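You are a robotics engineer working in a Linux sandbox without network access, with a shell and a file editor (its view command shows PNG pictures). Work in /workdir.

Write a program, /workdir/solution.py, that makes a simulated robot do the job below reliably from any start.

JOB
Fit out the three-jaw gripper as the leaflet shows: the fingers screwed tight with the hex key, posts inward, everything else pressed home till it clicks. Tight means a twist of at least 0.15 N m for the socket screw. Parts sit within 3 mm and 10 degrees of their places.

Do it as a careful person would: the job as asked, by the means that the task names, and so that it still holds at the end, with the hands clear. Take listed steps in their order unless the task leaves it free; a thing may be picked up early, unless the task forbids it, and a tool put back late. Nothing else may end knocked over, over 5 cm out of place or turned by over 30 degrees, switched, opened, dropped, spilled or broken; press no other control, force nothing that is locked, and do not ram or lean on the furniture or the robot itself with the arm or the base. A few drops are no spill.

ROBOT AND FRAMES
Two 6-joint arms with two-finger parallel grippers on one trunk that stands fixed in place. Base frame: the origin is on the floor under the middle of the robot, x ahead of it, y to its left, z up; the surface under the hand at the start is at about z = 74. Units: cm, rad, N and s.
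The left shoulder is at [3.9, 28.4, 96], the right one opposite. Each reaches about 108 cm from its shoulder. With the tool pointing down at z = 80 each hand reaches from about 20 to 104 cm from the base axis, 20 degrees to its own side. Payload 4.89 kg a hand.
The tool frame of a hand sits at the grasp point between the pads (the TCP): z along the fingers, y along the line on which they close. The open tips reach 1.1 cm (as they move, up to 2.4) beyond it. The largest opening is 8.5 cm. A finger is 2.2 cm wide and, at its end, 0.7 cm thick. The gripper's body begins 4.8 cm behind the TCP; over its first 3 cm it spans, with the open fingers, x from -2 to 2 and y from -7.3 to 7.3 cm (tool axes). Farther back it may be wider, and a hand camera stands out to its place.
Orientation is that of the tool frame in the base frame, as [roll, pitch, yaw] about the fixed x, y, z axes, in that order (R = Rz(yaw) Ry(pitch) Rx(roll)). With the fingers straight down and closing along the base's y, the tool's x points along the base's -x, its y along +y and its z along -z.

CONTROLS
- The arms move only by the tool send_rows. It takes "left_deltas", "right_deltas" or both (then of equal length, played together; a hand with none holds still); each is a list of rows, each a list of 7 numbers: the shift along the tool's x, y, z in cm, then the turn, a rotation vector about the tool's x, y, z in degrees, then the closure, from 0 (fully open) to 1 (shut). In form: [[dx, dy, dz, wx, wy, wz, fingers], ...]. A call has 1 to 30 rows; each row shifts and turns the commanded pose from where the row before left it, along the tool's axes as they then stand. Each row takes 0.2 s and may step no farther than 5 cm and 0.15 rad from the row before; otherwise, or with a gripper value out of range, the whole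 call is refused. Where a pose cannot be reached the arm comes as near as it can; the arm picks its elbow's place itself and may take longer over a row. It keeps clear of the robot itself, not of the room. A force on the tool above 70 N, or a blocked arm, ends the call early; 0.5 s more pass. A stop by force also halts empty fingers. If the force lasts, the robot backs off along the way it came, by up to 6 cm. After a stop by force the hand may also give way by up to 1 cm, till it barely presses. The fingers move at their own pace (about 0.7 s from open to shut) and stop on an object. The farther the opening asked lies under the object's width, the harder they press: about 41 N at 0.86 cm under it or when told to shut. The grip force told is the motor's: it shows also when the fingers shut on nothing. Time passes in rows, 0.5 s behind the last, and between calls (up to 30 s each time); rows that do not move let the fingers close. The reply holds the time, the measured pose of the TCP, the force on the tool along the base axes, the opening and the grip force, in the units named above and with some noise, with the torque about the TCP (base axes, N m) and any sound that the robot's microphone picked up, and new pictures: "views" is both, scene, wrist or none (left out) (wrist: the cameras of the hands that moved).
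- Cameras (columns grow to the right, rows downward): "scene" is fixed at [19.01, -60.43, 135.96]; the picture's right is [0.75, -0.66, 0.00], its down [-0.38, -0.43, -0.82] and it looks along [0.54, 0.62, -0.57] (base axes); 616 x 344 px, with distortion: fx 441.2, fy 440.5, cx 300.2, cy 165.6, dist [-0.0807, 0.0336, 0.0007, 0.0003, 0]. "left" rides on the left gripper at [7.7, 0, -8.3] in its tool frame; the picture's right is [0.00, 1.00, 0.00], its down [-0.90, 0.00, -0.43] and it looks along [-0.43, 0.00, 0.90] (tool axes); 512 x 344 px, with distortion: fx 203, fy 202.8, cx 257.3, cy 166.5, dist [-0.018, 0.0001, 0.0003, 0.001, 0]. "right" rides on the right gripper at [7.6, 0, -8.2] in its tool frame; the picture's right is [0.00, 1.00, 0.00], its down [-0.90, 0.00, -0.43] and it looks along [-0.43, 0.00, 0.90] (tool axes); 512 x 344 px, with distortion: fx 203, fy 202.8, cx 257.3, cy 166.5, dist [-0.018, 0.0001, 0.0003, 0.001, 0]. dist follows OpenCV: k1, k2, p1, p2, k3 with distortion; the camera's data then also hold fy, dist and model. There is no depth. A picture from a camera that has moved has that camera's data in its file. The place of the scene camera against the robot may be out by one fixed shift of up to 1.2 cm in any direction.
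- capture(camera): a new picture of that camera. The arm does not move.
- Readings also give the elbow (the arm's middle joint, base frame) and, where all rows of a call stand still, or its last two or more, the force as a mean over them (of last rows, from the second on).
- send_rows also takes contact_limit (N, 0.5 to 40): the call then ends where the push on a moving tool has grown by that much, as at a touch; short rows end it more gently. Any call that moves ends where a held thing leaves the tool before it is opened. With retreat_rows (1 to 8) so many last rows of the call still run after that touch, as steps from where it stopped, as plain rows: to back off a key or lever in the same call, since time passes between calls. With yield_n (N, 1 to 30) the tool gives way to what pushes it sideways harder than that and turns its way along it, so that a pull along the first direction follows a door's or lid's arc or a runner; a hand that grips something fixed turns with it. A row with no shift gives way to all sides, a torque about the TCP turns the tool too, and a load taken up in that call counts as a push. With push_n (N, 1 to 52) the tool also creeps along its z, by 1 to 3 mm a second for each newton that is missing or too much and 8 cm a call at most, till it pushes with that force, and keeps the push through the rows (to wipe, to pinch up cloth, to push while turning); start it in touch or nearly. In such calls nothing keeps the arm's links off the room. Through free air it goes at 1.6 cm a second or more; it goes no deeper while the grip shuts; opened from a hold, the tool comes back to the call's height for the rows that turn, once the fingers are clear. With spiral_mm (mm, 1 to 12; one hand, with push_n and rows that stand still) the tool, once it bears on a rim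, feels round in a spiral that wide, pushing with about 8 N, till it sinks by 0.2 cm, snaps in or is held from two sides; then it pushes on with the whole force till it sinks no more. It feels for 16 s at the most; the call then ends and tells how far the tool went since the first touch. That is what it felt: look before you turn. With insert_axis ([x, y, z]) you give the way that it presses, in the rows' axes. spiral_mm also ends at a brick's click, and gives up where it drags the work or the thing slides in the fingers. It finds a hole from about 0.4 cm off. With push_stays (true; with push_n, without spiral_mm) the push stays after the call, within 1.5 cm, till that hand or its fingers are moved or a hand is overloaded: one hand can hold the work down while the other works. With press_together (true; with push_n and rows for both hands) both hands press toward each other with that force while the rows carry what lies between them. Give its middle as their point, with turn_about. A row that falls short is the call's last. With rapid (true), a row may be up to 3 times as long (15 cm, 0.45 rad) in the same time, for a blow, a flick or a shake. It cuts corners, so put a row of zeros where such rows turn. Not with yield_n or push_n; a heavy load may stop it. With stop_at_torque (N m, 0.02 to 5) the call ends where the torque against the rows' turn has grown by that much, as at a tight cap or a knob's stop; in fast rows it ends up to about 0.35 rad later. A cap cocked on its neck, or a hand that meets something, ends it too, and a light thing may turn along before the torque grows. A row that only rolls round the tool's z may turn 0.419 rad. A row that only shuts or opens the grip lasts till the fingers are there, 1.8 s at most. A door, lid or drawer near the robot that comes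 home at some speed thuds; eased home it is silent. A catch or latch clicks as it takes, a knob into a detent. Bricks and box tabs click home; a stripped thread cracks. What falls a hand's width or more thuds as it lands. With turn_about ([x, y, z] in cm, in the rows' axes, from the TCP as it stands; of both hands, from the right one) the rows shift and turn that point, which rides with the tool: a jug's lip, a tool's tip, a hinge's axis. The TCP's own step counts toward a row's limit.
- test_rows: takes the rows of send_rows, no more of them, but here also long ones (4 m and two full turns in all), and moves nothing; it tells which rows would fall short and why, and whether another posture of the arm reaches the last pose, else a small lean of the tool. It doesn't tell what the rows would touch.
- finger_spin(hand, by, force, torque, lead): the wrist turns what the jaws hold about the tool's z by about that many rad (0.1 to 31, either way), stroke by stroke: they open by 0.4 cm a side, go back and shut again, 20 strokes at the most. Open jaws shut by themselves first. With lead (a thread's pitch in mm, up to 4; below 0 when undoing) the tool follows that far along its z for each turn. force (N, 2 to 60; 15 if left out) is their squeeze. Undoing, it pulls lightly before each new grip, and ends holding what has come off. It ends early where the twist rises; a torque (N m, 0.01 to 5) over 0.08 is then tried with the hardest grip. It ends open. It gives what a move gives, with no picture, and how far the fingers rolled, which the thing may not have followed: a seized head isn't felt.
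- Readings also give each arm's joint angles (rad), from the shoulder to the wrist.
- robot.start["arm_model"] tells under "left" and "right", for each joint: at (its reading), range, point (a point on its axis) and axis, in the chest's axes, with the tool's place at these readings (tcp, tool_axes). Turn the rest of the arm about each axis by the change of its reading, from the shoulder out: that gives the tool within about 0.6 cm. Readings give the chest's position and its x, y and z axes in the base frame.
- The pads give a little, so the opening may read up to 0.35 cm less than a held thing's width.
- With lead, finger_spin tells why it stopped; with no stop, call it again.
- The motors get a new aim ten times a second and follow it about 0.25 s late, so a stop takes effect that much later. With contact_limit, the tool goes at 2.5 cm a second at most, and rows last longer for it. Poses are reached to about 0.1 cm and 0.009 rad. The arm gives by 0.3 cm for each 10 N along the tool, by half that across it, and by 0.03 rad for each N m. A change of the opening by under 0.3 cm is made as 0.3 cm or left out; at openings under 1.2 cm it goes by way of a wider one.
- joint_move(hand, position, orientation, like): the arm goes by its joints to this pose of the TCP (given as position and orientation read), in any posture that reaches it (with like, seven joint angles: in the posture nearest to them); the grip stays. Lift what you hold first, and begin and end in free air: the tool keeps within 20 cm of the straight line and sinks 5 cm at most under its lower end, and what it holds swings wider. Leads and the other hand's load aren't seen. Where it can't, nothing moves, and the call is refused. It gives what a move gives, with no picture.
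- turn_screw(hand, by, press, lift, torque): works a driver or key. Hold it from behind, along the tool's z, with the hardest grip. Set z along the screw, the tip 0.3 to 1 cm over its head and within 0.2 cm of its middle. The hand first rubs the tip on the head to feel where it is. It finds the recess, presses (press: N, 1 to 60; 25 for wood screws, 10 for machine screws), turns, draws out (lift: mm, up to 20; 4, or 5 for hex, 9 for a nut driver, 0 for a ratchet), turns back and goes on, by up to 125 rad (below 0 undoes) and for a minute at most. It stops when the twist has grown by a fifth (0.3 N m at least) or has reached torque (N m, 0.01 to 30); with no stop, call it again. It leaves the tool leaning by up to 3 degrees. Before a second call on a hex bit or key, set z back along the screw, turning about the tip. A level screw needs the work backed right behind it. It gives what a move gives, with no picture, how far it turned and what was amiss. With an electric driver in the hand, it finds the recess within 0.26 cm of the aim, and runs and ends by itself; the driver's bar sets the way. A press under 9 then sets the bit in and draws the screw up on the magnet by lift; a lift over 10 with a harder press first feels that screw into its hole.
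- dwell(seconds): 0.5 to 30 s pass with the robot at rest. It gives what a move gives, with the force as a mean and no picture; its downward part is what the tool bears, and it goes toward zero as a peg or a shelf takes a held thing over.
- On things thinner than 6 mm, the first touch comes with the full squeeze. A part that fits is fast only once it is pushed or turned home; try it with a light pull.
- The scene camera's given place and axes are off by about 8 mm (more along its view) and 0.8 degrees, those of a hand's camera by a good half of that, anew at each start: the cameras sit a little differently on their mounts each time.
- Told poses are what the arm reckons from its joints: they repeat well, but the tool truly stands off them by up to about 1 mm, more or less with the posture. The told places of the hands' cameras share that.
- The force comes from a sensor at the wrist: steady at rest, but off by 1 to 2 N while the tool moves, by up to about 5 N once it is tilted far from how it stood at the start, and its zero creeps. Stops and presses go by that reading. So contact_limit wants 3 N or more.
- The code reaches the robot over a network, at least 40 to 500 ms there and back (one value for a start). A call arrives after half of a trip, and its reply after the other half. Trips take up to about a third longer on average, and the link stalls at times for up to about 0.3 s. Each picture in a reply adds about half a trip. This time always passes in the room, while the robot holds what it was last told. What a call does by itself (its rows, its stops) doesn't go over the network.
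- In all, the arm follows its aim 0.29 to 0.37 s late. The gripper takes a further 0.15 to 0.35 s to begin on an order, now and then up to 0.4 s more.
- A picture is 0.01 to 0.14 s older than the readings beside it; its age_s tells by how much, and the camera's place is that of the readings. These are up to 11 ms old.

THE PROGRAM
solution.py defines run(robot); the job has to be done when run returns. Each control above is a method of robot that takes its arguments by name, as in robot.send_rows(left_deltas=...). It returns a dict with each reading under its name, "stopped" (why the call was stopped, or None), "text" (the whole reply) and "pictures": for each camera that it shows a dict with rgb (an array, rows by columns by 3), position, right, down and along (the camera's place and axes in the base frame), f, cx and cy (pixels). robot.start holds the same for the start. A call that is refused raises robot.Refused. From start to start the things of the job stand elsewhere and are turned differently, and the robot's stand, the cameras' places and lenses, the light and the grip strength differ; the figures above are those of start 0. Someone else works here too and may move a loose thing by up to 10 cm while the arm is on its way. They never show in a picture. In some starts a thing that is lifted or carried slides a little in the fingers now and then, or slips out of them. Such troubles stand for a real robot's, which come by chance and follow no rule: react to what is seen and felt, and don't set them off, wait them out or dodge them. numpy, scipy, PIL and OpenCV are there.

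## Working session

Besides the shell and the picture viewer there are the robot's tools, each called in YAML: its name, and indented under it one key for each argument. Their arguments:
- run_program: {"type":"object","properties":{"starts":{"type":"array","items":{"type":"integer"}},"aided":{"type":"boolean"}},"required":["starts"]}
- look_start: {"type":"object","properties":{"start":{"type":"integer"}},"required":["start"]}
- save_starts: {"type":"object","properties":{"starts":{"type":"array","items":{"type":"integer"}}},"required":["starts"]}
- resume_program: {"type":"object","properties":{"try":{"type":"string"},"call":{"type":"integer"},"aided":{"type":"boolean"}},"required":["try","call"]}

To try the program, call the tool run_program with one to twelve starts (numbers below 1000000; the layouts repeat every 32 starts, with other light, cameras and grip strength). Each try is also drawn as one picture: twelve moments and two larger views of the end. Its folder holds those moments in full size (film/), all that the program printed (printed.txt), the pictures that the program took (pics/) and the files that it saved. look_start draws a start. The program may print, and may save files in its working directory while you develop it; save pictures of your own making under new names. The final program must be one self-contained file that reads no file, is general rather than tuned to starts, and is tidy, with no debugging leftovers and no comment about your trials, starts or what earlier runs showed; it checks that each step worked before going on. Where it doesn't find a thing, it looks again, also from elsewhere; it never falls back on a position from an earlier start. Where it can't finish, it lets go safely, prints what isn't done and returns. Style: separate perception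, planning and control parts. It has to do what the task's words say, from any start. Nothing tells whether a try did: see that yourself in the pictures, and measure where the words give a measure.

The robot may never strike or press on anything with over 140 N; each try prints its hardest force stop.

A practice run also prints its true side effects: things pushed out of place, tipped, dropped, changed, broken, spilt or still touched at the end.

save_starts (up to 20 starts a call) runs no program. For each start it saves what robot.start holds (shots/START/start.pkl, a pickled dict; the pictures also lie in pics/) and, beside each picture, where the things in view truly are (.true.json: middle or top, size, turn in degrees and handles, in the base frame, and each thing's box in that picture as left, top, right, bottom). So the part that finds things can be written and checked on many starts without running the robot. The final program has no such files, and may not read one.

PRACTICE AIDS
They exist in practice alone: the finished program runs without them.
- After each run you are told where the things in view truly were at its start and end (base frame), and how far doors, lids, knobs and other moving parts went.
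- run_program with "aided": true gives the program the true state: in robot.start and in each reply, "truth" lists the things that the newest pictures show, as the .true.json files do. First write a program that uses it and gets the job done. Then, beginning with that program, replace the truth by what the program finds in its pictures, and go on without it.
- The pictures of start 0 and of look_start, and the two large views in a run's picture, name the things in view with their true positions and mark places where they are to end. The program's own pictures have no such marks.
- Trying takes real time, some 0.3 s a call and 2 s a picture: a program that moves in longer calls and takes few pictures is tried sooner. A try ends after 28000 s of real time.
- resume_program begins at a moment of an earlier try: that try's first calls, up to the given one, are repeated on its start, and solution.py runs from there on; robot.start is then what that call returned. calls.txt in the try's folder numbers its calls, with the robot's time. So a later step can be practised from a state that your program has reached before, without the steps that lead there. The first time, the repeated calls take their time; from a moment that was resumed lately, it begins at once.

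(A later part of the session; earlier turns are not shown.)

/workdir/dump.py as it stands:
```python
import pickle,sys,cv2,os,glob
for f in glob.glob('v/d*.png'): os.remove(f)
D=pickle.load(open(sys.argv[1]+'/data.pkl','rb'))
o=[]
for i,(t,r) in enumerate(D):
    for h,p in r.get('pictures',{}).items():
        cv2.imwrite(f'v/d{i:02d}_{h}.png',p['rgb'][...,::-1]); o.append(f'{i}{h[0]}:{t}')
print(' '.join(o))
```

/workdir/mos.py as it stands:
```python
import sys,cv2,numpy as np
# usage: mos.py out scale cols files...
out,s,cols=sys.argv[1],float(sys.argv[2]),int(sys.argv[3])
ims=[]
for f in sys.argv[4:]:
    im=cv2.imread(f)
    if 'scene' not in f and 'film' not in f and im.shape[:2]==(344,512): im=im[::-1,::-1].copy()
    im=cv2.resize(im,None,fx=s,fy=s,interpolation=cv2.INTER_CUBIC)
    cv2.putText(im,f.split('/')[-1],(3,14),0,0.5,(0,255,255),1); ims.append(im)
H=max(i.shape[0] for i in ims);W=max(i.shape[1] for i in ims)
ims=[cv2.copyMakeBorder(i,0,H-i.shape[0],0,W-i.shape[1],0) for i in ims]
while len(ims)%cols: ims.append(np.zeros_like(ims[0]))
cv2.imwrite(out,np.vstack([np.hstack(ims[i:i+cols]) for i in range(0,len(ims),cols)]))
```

View /workdir/start0/pics/000_scene.png

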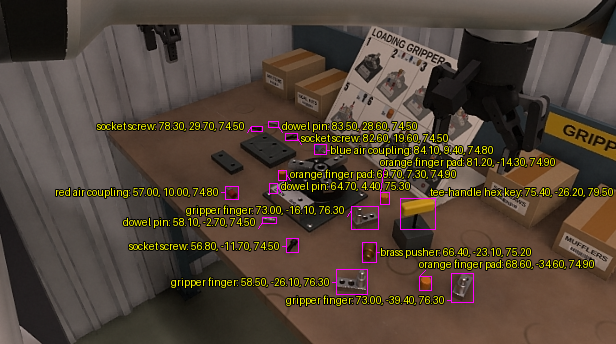

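```bash
cd /workdir && python3 dump.py runs/005_start27 && python3 mos.py v/m.png 1 3 v/d0[0-8]*.png; python3 - <<'E'
import pickle,numpy as np
s=pickle.load(open('shots/27/start.pkl','rb'))
print(s.keys())
print(s['arm_model'])
print({k:v for k,v in s['pictures']['left'].items() if k!='rgb'})
for i in range(32):
    s=pickle.load(open(f'shots/{i}/start.pkl','rb'))
    print(i,s['left_position'],s['right_position'],s['chest position'],np.round(s['chest axes'],3).tolist()[0])
E
```

```text
0r:right 1r:right 2r:right 3r:right 4r:right 5r:right 6r:right 7r:right 8r:side 9l:left 10l:left 11l:left 12l:left 13l:left 14l:left 15s:v 15r:v 16l:v 17s:v 17r:v 18l:v 19s:v 19r:v 20l:v
dict_keys(['stopped', 'text', 'clock', 'left_position', 'left_orientation', 'left_wrist_force', 'left_torque', 'left_finger_gap', 'left_gripper_force', 'left_joint angles', 'left_elbow', 'right_position', 'right_orientation', 'right_wrist_force', 'right_torque', 'right_finger_gap', 'right_gripper_force', 'right_joint angles', 'right_elbow', 'chest position', 'chest axes', 'pictures', 'arm_model'])
{'left': {'at': [0.00454, 0.03246, 0.0, 1.7202, 1.75231, 1.57045, 0.0096], 'range': [[-2.96706, 2.96706], [-1.65806, 1.95477], [0.0, 0.0], [0.03491, 2.86234], [-1.15192, 4.76475], [-2.96706, 2.96706], [-3.05433, 3.05433]], 'point': [[6.0, 42.0, 0.0], [5.94, 28.2, 0.0], [5.94, 28.2, 0.0], [7.38, 41.29, 42.48], [45.93, 41.12, 35.38], [45.87, 28.42, 35.38], [55.87, 28.37, 25.38]], 'axis': [[0.0, 0.0, -1.0], [0.0046, 1.0, 0.0], [0.0, 0.0, 0.0], [0.0046, 1.0, 0.0], [-0.0046, -1.0, 0.0], [1.0, -0.0046, -0.0004], [0.0004, 0.0004, 1.0]], 'slides': [False, False, False, False, False, False, False], 'tcp': [55.86, 28.36, 11.18], 'tool_axes': [[-1.0, -0.0051, 0.0004], [-0.0051, 1.0, -0.0004], [-0.0004, -0.0004, -1.0]]},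 'right': {'at': [0.2515, 0.09146, 0.0, 1.60605, 1.69751, 1.57097, 0.2515], 'range': [[-2.96706, 2.96706], [-1.65806, 1.95477], [0.0, 0.0], [0.03491, 2.86234], [-1.15192, 4.76475], [-2.96706, 2.96706], [-3.05433, 3.05433]], 'point': [[6.0, -42.0, 0.0], [2.57, -28.63, 0.0], [2.57, -28.63, 0.0], [9.58, -40.36, 42.32], [47.25, -30.68, 37.37], [44.08, -18.38, 37.37], [53.77, -15.89, 27.37]], 'axis': [[0.0, 0.0, 1.0], [-0.2489, 0.9685, 0.0], [0.0, 0.0, 0.0], [-0.2489, 0.9685, 0.0], [0.2489, -0.9685, 0.0], [-0.9685, -0.2489, 0.0], [0.0001, -0.0002, -1.0]], 'slides': [False, False, False, False, False, False, False], 'tcp': [53.77, -15.89, 13.16], 'tool_axes': [[-1.0, 0.0, -0.0001], [0.0, 1.0, -0.0002], [0.0001, -0.0002, -1.0]]}}
{'position': array([ 48.14,  28.37, 115.41]), 'right': array([-3.4e-03,  1.0e+00, -5.0e-04]), 'down': array([0.9035, 0.0033, 0.4287]), 'along': array([ 0.4287,  0.001 , -0.9035]), 'f': 203.0, 'cx': 257.3, 'cy': 166.5, 'fy': 202.8, 'dist': array([-0.018 ,  0.0001,  0.0003,  0.001 ,  0.    ]), 'model': 'radial', 'age_s': 0.043}
0 [51.74, 21.45, 106.15] [65.11, -38.29, 106.46] [-0.01, -0.01, 96.01] [1.0, 0.0, 0.0]
1 [50.88, 31.8, 109.2] [65.97, -17.97, 104.64] [-0.02, -0.01, 96.0] [1.0, 0.0, 0.0]
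2 [53.65, 15.87, 109.88] [52.66, -19.2, 110.83] [-0.0, 0.01, 95.99] [1.0, 0.0, 0.0]
3 [53.07, 18.11, 103.19] [53.53, -16.85, 104.36] [0.0, 0.02, 95.99] [1.0, 0.0, 0.0]
4 [54.09, 15.0, 111.18] [54.19, -31.15, 103.57] [-0.01, -0.01, 96.02] [1.0, 0.0, 0.0]
5 [50.82, 23.56, 109.38] [53.98, -15.15, 103.4] [-0.01, -0.0, 96.0] [1.0, 0.0, 0.0]
6 [59.11, 39.48, 101.09] [55.13, -10.04, 107.89] [-0.03, 0.01, 96.01] [1.0, 0.0, 0.0]
7 [56.06, 21.96, 107.85] [58.44, -26.54, 105.41] [0.03, 0.01, 96.0] [1.0, 0.0, 0.0]
8 [70.26, 33.03, 102.3] [65.96, -20.33, 102.04] [0.01, -0.01, 96.01] [1.0, 0.0, 0.0]
9 [55.0, 10.99, 104.66] [49.95, -25.41, 109.58] [-0.0, -0.0, 96.0] [1.0, 0.0, 0.0]
10 [51.68, 29.98, 111.49] [61.27, -9.76, 106.23] [0.01, -0.01, 96.01] [1.0, 0.0, 0.0]
11 [59.76, 25.45, 107.8] [67.64, -21.09, 104.58] [-0.0, -0.02, 95.99] [1.0, 0.0, 0.0]
12 [61.16, 22.79, 109.6] [59.41, -27.21, 103.02] [-0.0, -0.0, 96.0] [1.0, 0.0, 0.0]
13 [65.77, 20.34, 102.73] [63.67, -22.9, 101.66] [0.01, 0.01, 96.02] [1.0, 0.0, 0.0]
14 [58.54, 23.42, 101.31] [71.75, -37.14, 100.65] [-0.01, -0.0, 96.01] [1.0, 0.0, 0.0]
15 [63.98, 37.37, 101.77] [54.55, -12.99, 108.55] [-0.02, 0.0, 96.0] [1.0, 0.0, 0.0]
16 [59.66, 34.68, 106.76] [58.82, -18.04, 109.14] [0.01, 0.01, 96.01] [1.0, 0.0, 0.0]
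17 [52.38, 19.97, 108.23] [65.03, -31.64, 105.18] [-0.01, -0.0, 95.99] [1.0, 0.0, 0.0]
18 [63.47, 25.08, 110.06] [63.04, -19.26, 108.64] [0.0, -0.01, 96.0] [1.0, 0.0, 0.0]
19 [52.38, 19.93, 109.54] [54.65, -23.7, 109.83] [0.01, 0.01, 95.99] [1.0, 0.0, 0.0]
20 [59.46, 26.05, 105.3] [60.24, -22.46, 108.28] [0.03, -0.0, 95.98] [1.0, 0.0, 0.0]
21 [54.89, 11.49, 109.6] [56.26, -33.76, 110.18] [-0.0, -0.0, 95.99] [1.0, 0.0, 0.0]
22 [50.9, 23.4, 103.27] [52.12, -20.66, 110.64] [-0.01, 0.01, 96.0] [1.0, 0.0, 0.0]
23 [68.88, 41.61, 107.6] [55.28, -9.43, 105.07] [-0.0, -0.0, 96.01] [1.0, 0.0, 0.0]
24 [64.11, 27.73, 106.59] [54.43, -13.48, 109.79] [0.0, -0.01, 95.99] [1.0, 0.0, 0.0]
25 [42.9, 36.1, 107.89] [54.98, -10.85, 106.09] [0.01, -0.0, 96.01] [1.0, 0.0, 0.0]
26 [65.96, 26.22, 107.35] [60.96, -32.91, 102.35] [-0.01, -0.0, 95.99] [1.0, 0.0, 0.0]
27 [55.85, 28.37, 107.18] [53.77, -15.89, 109.15] [0.0, 0.01, 96.01] [1.0, 0.0, 0.0]
28 [49.19, 34.24, 105.48] [54.47, -12.79, 108.46] [0.0, 0.0, 96.0] [1.0, 0.0, 0.0]
29 [58.37, 28.58, 111.35] [50.32, -24.69, 106.39] [-0.0, 0.01, 96.01] [1.0, 0.0, 0.0]
30 [51.5, 22.16, 111.43] [60.98, -21.8, 103.41] [0.01, -0.0, 95.99] [1.0, 0.0, 0.0]
31 [49.72, 32.48, 103.88] [54.96, -11.02, 107.59] [-0.0, 0.01, 96.02] [1.0, 0.0, 0.0]
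```

View /workdir/v/m.png

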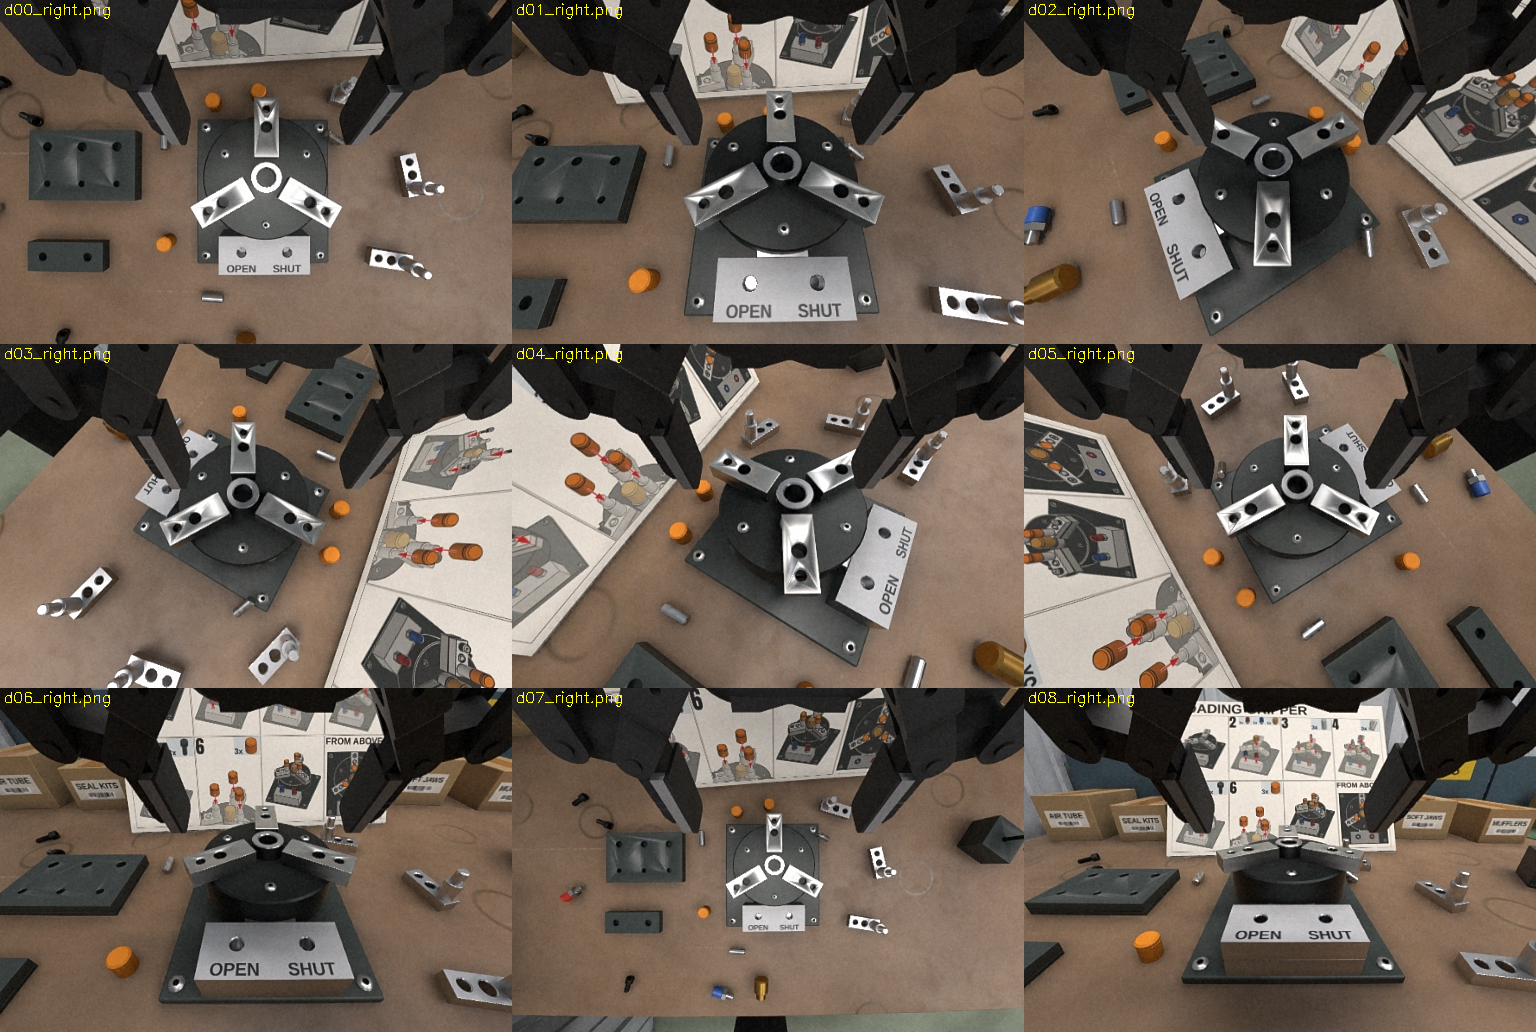

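```bash
cd /workdir && python3 mos.py v/m2.png 0.62 6 $(for i in 0 1 2 3 4 5 6 7 8 9 10 11 12 13 14; do echo shots/$i/pics/000_left.png shots/$i/pics/000_right.png; done)
```

```text
(no output)
```

View /workdir/v/m2.png

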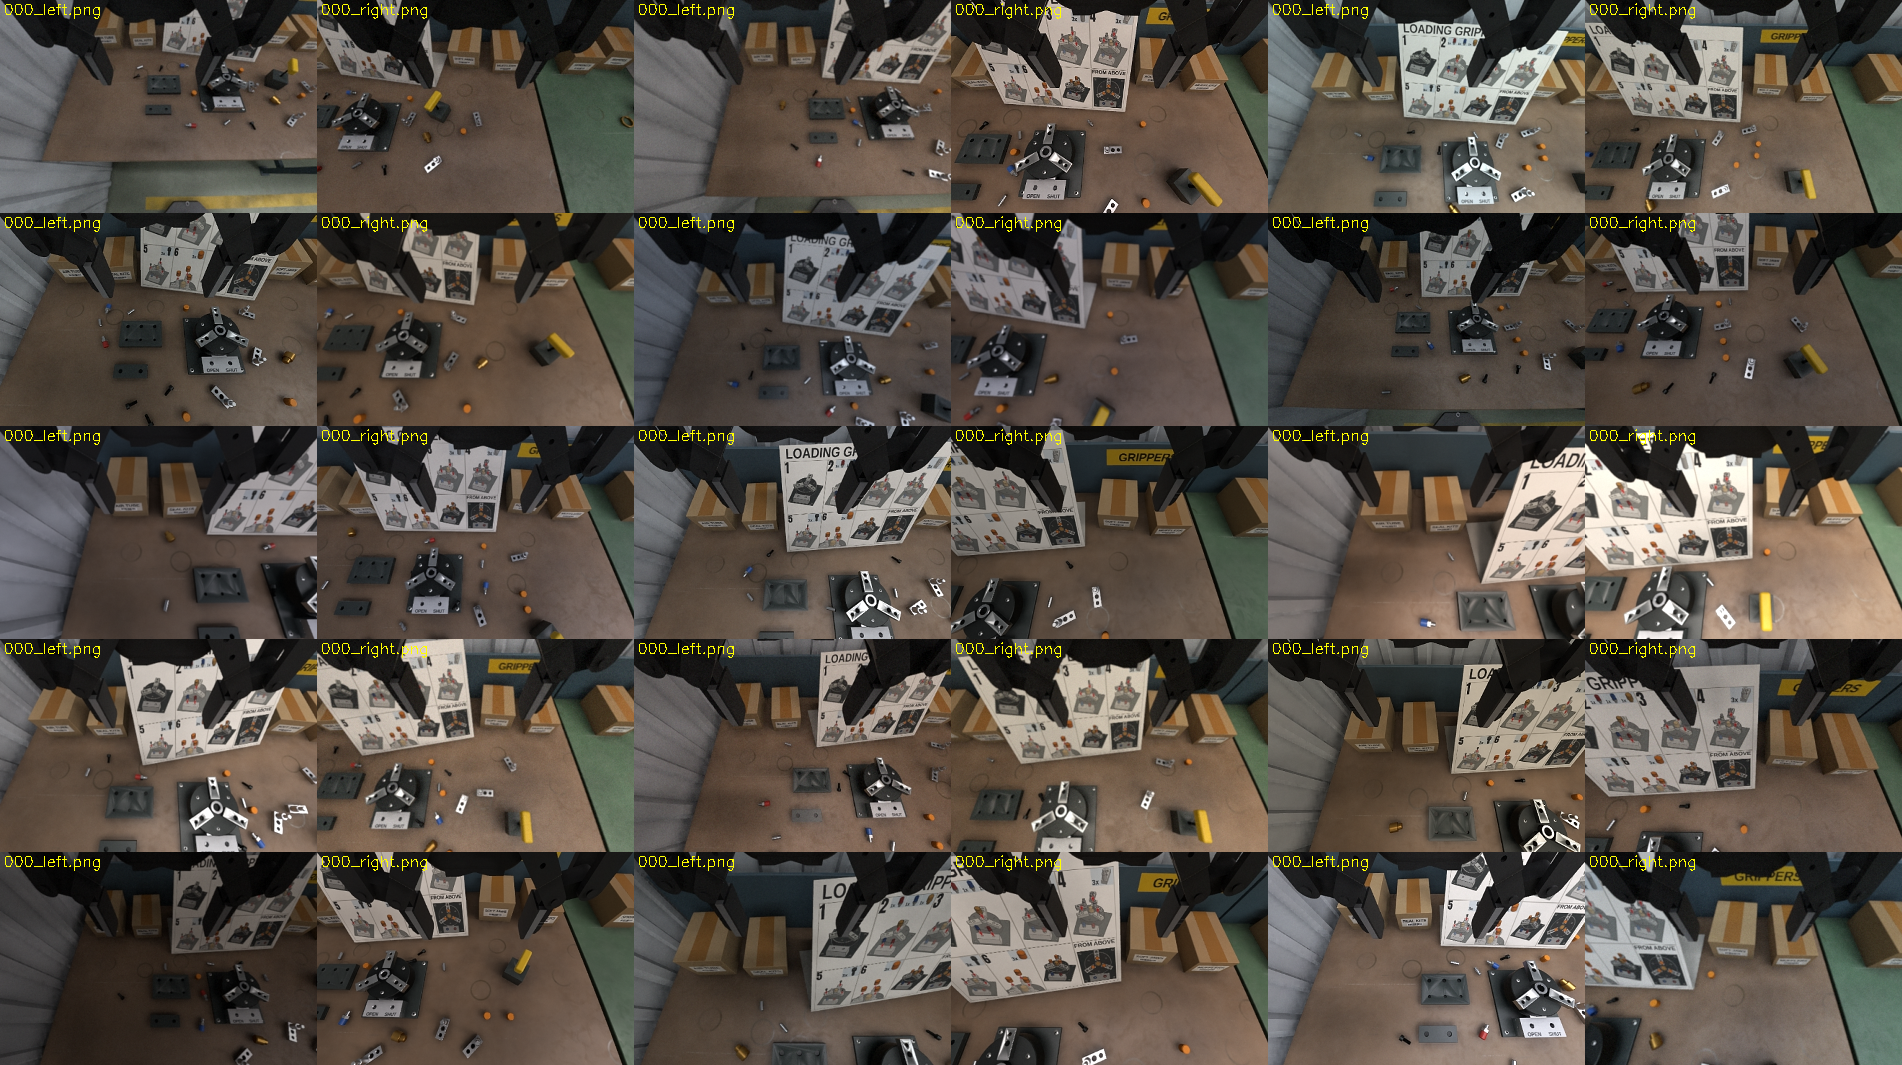

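```bash
cd /workdir && time python3 geo.py tool 2>&1 | tail -n 12; python3 - <<'E'
import pickle
a=pickle.load(open('/workdir/allp.pkl','rb'))
print(type(a)); print(a[0] if not isinstance(a,dict) else a[list(a)[0]])
E
ls runs/005_start27 runs/010_start27; head -30 runs/010_start27/calls.txt; python3 -c "import torch" ; python3 -c "import sklearn"; python3 -c "import numba"; python3 -c "import mujoco"; which gcc
```

```text
7 1.8985529423428598
6 0.7429884617258334
5 0.33741190348183014
4 0.2689449528582558
3 0.23659752375768933
2.5 0.22046147842146058
2 0.20298570455542853
2 0.20181898890338174
2 0.20141544514509102
{'fx': 52.529, 'fy': -3.0, 'yaw': 0.014, 'zj': 81.366, 'ri': 1.8, 'ro': 7.206, 'hw': 1.116, 'rp': 4.513, 'ap': 0.507, 'rs': 6.104, 'as_': 0.367, 'zh': 81.325, 'ho': 1.405, 'hi': 0.842, 'zb': 77.991, 'b0': -10.25, 'b1': -6.196, 'bw': 4.835, 'px': -7.943, 'py': 2.417, 'pa': 0.516, 'zp': 74.591, 'p0': -10.554, 'p1': 7.229, 'pw': 8.042, 'zs': 75.52, 'sx': 1.67, 'sy': 21.588, 'sdx': 2.026, 'sdy': 4.227, 'sa': 0.526, 'sb': 0.0, 'sw': 6.427, 'sl': 4.369, 'zc': 75.301, 'cx': -9.529, 'cy': 23.767, 'cd': 2.768, 'ca': 0.496, 'cw': 4.621, 'cl': 1.794}
{'left': array([-0.618, -0.275, -0.045,  0.022,  0.032,  0.016]), 'right': array([-0.564,  0.651,  0.247, -0.004, -0.014,  0.013])}
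[[-0.019, -0.008, -0.009], [-0.018, 0.002, 0.0], [0.037, -0.009, 0.002], [0.013, -0.005, -0.008], [0.021, 0.007, 0.008], [0.237, 0.291, 0.615], [0.013, 0.004, -0.0], [0.022, 0.023, 0.003], [0.004, -0.007, 0.017], [-0.021, -0.0, 0.0], [-0.012, -0.006, -0.011], [-0.039, 0.008, -0.007], [-0.008, -0.006, 0.008], [-0.032, -0.012, 0.0], [0.039, 0.011, -0.003]]
<class 'dict'>
[(0, 73.0, -39.4, 76.3, 14.0, 0, 5.2, 2.0, 4.6), (0, 73.0, -16.1, 76.3, -17.0, 0, 5.2, 2.0, 4.6), (0, 58.5, -26.1, 76.3, 130.0, 0, 5.2, 2.0, 4.6), (1, 63.8, -19.3, 76.3, -88.0, 0, 5.2, 2.0, 4.6), (1, 41.1, -13.4, 76.3, 75.0, 0, 5.2, 2.0, 4.6), (1, 49.4, -18.2, 76.3, -36.0, 0, 5.2, 2.0, 4.6), (2, 54.8, -10.6, 76.3, 149.0, 0, 5.2, 2.0, 4.6), (2, 38.9, -12.5, 76.3, 111.0, 0, 5.2, 2.0, 4.6), (2, 57.7, -21.4, 76.3, 106.0, 0, 5.2, 2.0, 4.6), (3, 65.9, -11.6, 76.3, -114.0, 0, 5.2, 2.0, 4.6), (3, 41.8, 2.2, 76.3, 41.0, 0, 5.2, 2.0, 4.6), (3, 51.8, -10.2, 76.3, -29.0, 0, 5.2, 2.0, 4.6), (4, 57.8, -36.9, 76.3, -81.0, 0, 5.2, 2.0, 4.6), (4, 34.9, -18.4, 76.3, 176.0, 0, 5.2, 2.0, 4.6), (4, 34.7, -6.3, 76.3, -109.0, 0, 5.2, 2.0, 4.6), (5, 63.0, -32.2, 76.3, 31.0, 0, 5.2, 2.0, 4.6), (5, 49.6, -16.6, 76.3, 167.0, 0, 5.2, 2.0, 4.6), (5, 62.3, -8.2, 76.3, 104.0, 0, 5.2, 2.0, 4.6), (6, 41.5, -11.4, 76.3, -158.0, 0, 5.2, 2.0, 4.6), (6, 34.5, -0.5, 76.3, 87.0, 0, 5.2, 2.0, 4.6), (6, 58.6, -25.0, 76.3, 103.0, 0, 5.2, 2.0, 4.6), (7, 27.3, 1.3, 76.3, -83.0, 0, 5.2, 2.0, 4.6), (7, 45.3, -15.1, 76.3, -65.0, 0, 5.2, 2.0, 4.6), (7, 50.6, -23.1, 76.3, -170.0, 0, 5.2, 2.0, 4.6), (8, 53.6, -16.6, 76.3, -138.0, 0, 5.2, 2.0, 4.6), (8, 40.5, -35.4, 76.3, 15.0, 0, 5.2, 2.0, 4.6), (8, 44.5, -17.6, 76.3, 14.0, 0, 5.2, 2.0, 4.6), (9, 46.8, -29.1, 76.3, -93.0, 0, 5.2, 2.0, 4.6), (9, 56.6, -38.2, 76.3, 24.0, 0, 5.2, 2.0, 4.6), (9, 43.6, -22.0,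 76.3, 160.0, 0, 5.2, 2.0, 4.6), (10, 55.4, -21.2, 76.3, 151.0, 0, 5.2, 2.0, 4.6), (10, 67.0, -28.4, 76.3, 73.0, 0, 5.2, 2.0, 4.6), (10, 35.5, -18.8, 76.3, 123.0, 0, 5.2, 2.0, 4.6), (11, 49.3, -15.8, 76.3, -126.0, 0, 5.2, 2.0, 4.6), (11, 41.4, -26.2, 76.3, -121.0, 0, 5.2, 2.0, 4.6), (11, 34.0, -26.6, 76.3, -154.0, 0, 5.2, 2.0, 4.6), (12, 49.7, -18.4, 76.3, 162.0, 0, 5.2, 2.0, 4.6), (12, 43.4, -1.5, 76.3, -55.0, 0, 5.2, 2.0, 4.6), (12, 45.8, -26.3, 76.3, 133.0, 0, 5.2, 2.0, 4.6), (13, 48.4, -19.5, 76.3, -69.0, 0, 5.2, 2.0, 4.6), (13, 29.5, -20.2, 76.3, -180.0, 0, 5.2, 2.0, 4.6), (13, 40.8, -16.6, 76.3, -121.0, 0, 5.2, 2.0, 4.6), (14, 54.2, -30.5, 76.3, 79.0, 0, 5.2, 2.0, 4.6), (14, 48.2, -28.1, 76.3, -101.0, 0, 5.2, 2.0, 4.6), (14, 52.3, -17.9, 76.3, -162.0, 0, 5.2, 2.0, 4.6), (15, 49.5, -14.1, 76.3, -26.0, 0, 5.2, 2.0, 4.6), (15, 42.5, -16.5, 76.3, 54.0, 0, 5.2, 2.0, 4.6), (15, 49.6, -27.6, 76.3, 3.0, 0, 5.2, 2.0, 4.6), (16, 32.1, -27.0, 76.3, 100.0, 0, 5.2, 2.0, 4.6), (16, 47.4, -14.7, 76.3, -87.0, 0, 5.2, 2.0, 4.6), (16, 54.2, -17.2, 76.3, -39.0, 0, 5.2, 2.0, 4.6), (17, 70.8, -12.6, 76.3, -56.0, 0, 5.2, 2.0, 4.6), (17, 48.6, -14.7, 76.3, -77.0, 0, 5.2, 2.0, 4.6), (17, 49.2, -0.6, 76.3, -138.0, 0, 5.2, 2.0, 4.6), (18, 79.9, -0.9, 76.3, 24.0, 0, 5.2, 2.0, 4.6), (18, 84.8, -18.2, 76.3, -47.0, 0, 5.2, 2.0, 4.6), (18, 72.2, -2.1, 76.3, 161.0, 0, 5.2, 2.0, 4.6), (19, 34.1, -21.2, 76.3, 41.0, 0, 5.2, 2.0, 4.6), (19, 56.9, -18.4, 76.3, 82.0, 0, 5.2, 2.0, 4.6), (19, 50.9, -31.3, 76.3, -64.0, 0, 5.2, 2.0, 4.6), (20, 37.1, -1.4, 76.3, -101.0, 0, 5.2, 2.0, 4.6), (20, 54.0, -25.7, 76.3, 171.0, 0, 5.2, 2.0, 4.6), (20, 60.8, -10.8, 76.3, 103.0, 0, 5.2, 2.0, 4.6), (21, 32.1, -18.0, 76.3, -75.0, 0, 5.2, 2.0, 4.6), (21, 51.9, -13.8, 76.3, 85.0, 0, 5.2, 2.0, 4.6), (21, 35.9, -3.9, 76.3,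 -82.0, 0, 5.2, 2.0, 4.6), (22, 44.5, -15.3, 76.3, 65.0, 0, 5.2, 2.0, 4.6), (22, 27.5, -2.5, 76.3, -159.0, 0, 5.2, 2.0, 4.6), (22, 44.1, -31.3, 76.3, 87.0, 0, 5.2, 2.0, 4.6), (23, 72.0, -36.0, 76.3, -69.0, 0, 5.2, 2.0, 4.6), (23, 71.4, -24.7, 76.3, -141.0, 0, 5.2, 2.0, 4.6), (23, 51.2, -20.7, 76.3, 134.0, 0, 5.2, 2.0, 4.6), (24, 79.9, -16.0, 76.3, -127.0, 0, 5.2, 2.0, 4.6), (24, 62.0, -17.9, 76.3, -66.0, 0, 5.2, 2.0, 4.6), (24, 55.7, -12.7, 76.3, 57.0, 0, 5.2, 2.0, 4.6), (25, 36.9, 6.0, 76.3, 141.0, 0, 5.2, 2.0, 4.6), (25, 61.6, -21.0, 76.3, -91.0, 0, 5.2, 2.0, 4.6), (25, 61.4, -27.5, 76.3, -24.0, 0, 5.2, 2.0, 4.6), (26, 52.7, -27.7, 76.3, 176.0, 0, 5.2, 2.0, 4.6), (26, 72.8, 1.7, 76.3, -95.0, 0, 5.2, 2.0, 4.6), (26, 42.3, -1.4, 76.3, -137.0, 0, 5.2, 2.0, 4.6), (27, 52.9, -21.1, 76.3, 13.0, 0, 5.2, 2.0, 4.6), (27, 62.2, -13.8, 76.3, -107.0, 0, 5.2, 2.0, 4.6), (27, 42.5, -18.5, 76.3, 80.0, 0, 5.2, 2.0, 4.6), (28, 56.8, 8.4, 76.3, 179.0, 0, 5.2, 2.0, 4.6), (28, 45.2, -16.5, 76.3, -1.0, 0, 5.2, 2.0, 4.6), (28, 35.3, -15.2, 76.3, -48.0, 0, 5.2, 2.0, 4.6), (29, 48.8, -32.4, 76.3, 50.0, 0, 5.2, 2.0, 4.6), (29, 34.4, -30.3, 76.3, -166.0, 0, 5.2, 2.0, 4.6), (29, 50.5, -9.5, 76.3, -11.0, 0, 5.2, 2.0, 4.6), (30, 52.6, -17.2, 76.3, 137.0, 0, 5.2, 2.0, 4.6), (30, 56.5, -28.3, 76.3, 29.0, 0, 5.2, 2.0, 4.6), (30, 32.5, -35.4, 76.3, 7.0, 0, 5.2, 2.0, 4.6), (31, 52.0, -18.6, 76.3, 143.0, 0, 5.2, 2.0, 4.6), (31, 61.7, -30.1, 76.3, 125.0, 0, 5.2, 2.0, 4.6), (31, 56.1, -40.1, 76.3, 133.0, 0, 5.2, 2.0, 4.6)]
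runs/005_start27:
calls.txt
data.pkl
film
film.png
pics
printed.txt
solution.py

runs/010_start27:
calls.txt
data.pkl
film
film.png
log.txt
pics
printed.txt
solution.py
1 4.4 s send_rows
2 6.4 s send_rows
3 8.2 s send_rows
4 14.7 s send_rows
5 17.8 s send_rows
6 19.7 s send_rows
7 21.4 s send_rows
8 23.4 s send_rows
9 24.5 s send_rows
10 25.0 s capture
11 26.3 s send_rows
12 28.2 s send_rows
13 29.6 s send_rows
14 33.6 s send_rows
15 36.4 s send_rows
16 38.5 s send_rows
17 40.2 s send_rows
18 42.0 s send_rows
19 43.8 s send_rows
20 45.7 s send_rows
21 46.9 s send_rows
22 48.2 s send_rows
23 49.9 s send_rows
24 51.4 s send_rows
25 53.1 s send_rows
26 54.9 s send_rows
27 56.0 s send_rows
28 59.9 s send_rows
29 61.9 s send_rows
30 63.5 s send_rows
real	0m15.724s
user	0m24.711s
sys	0m0.260s
Traceback (most recent call last):
  File "<string>", line 1, in <module>
    import torch
ModuleNotFoundError: No module named 'torch'
Traceback (most recent call last):
  File "<string>", line 1, in <module>
    import sklearn
ModuleNotFoundError: No module named 'sklearn'
Traceback (most recent call last):
  File "<string>", line 1, in <module>
    import numba
ModuleNotFoundError: No module named 'numba'
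which: no gcc in (/usr/local/sbin:/usr/local/bin:/usr/sbin:/usr/bin:/sbin:/bin)
```

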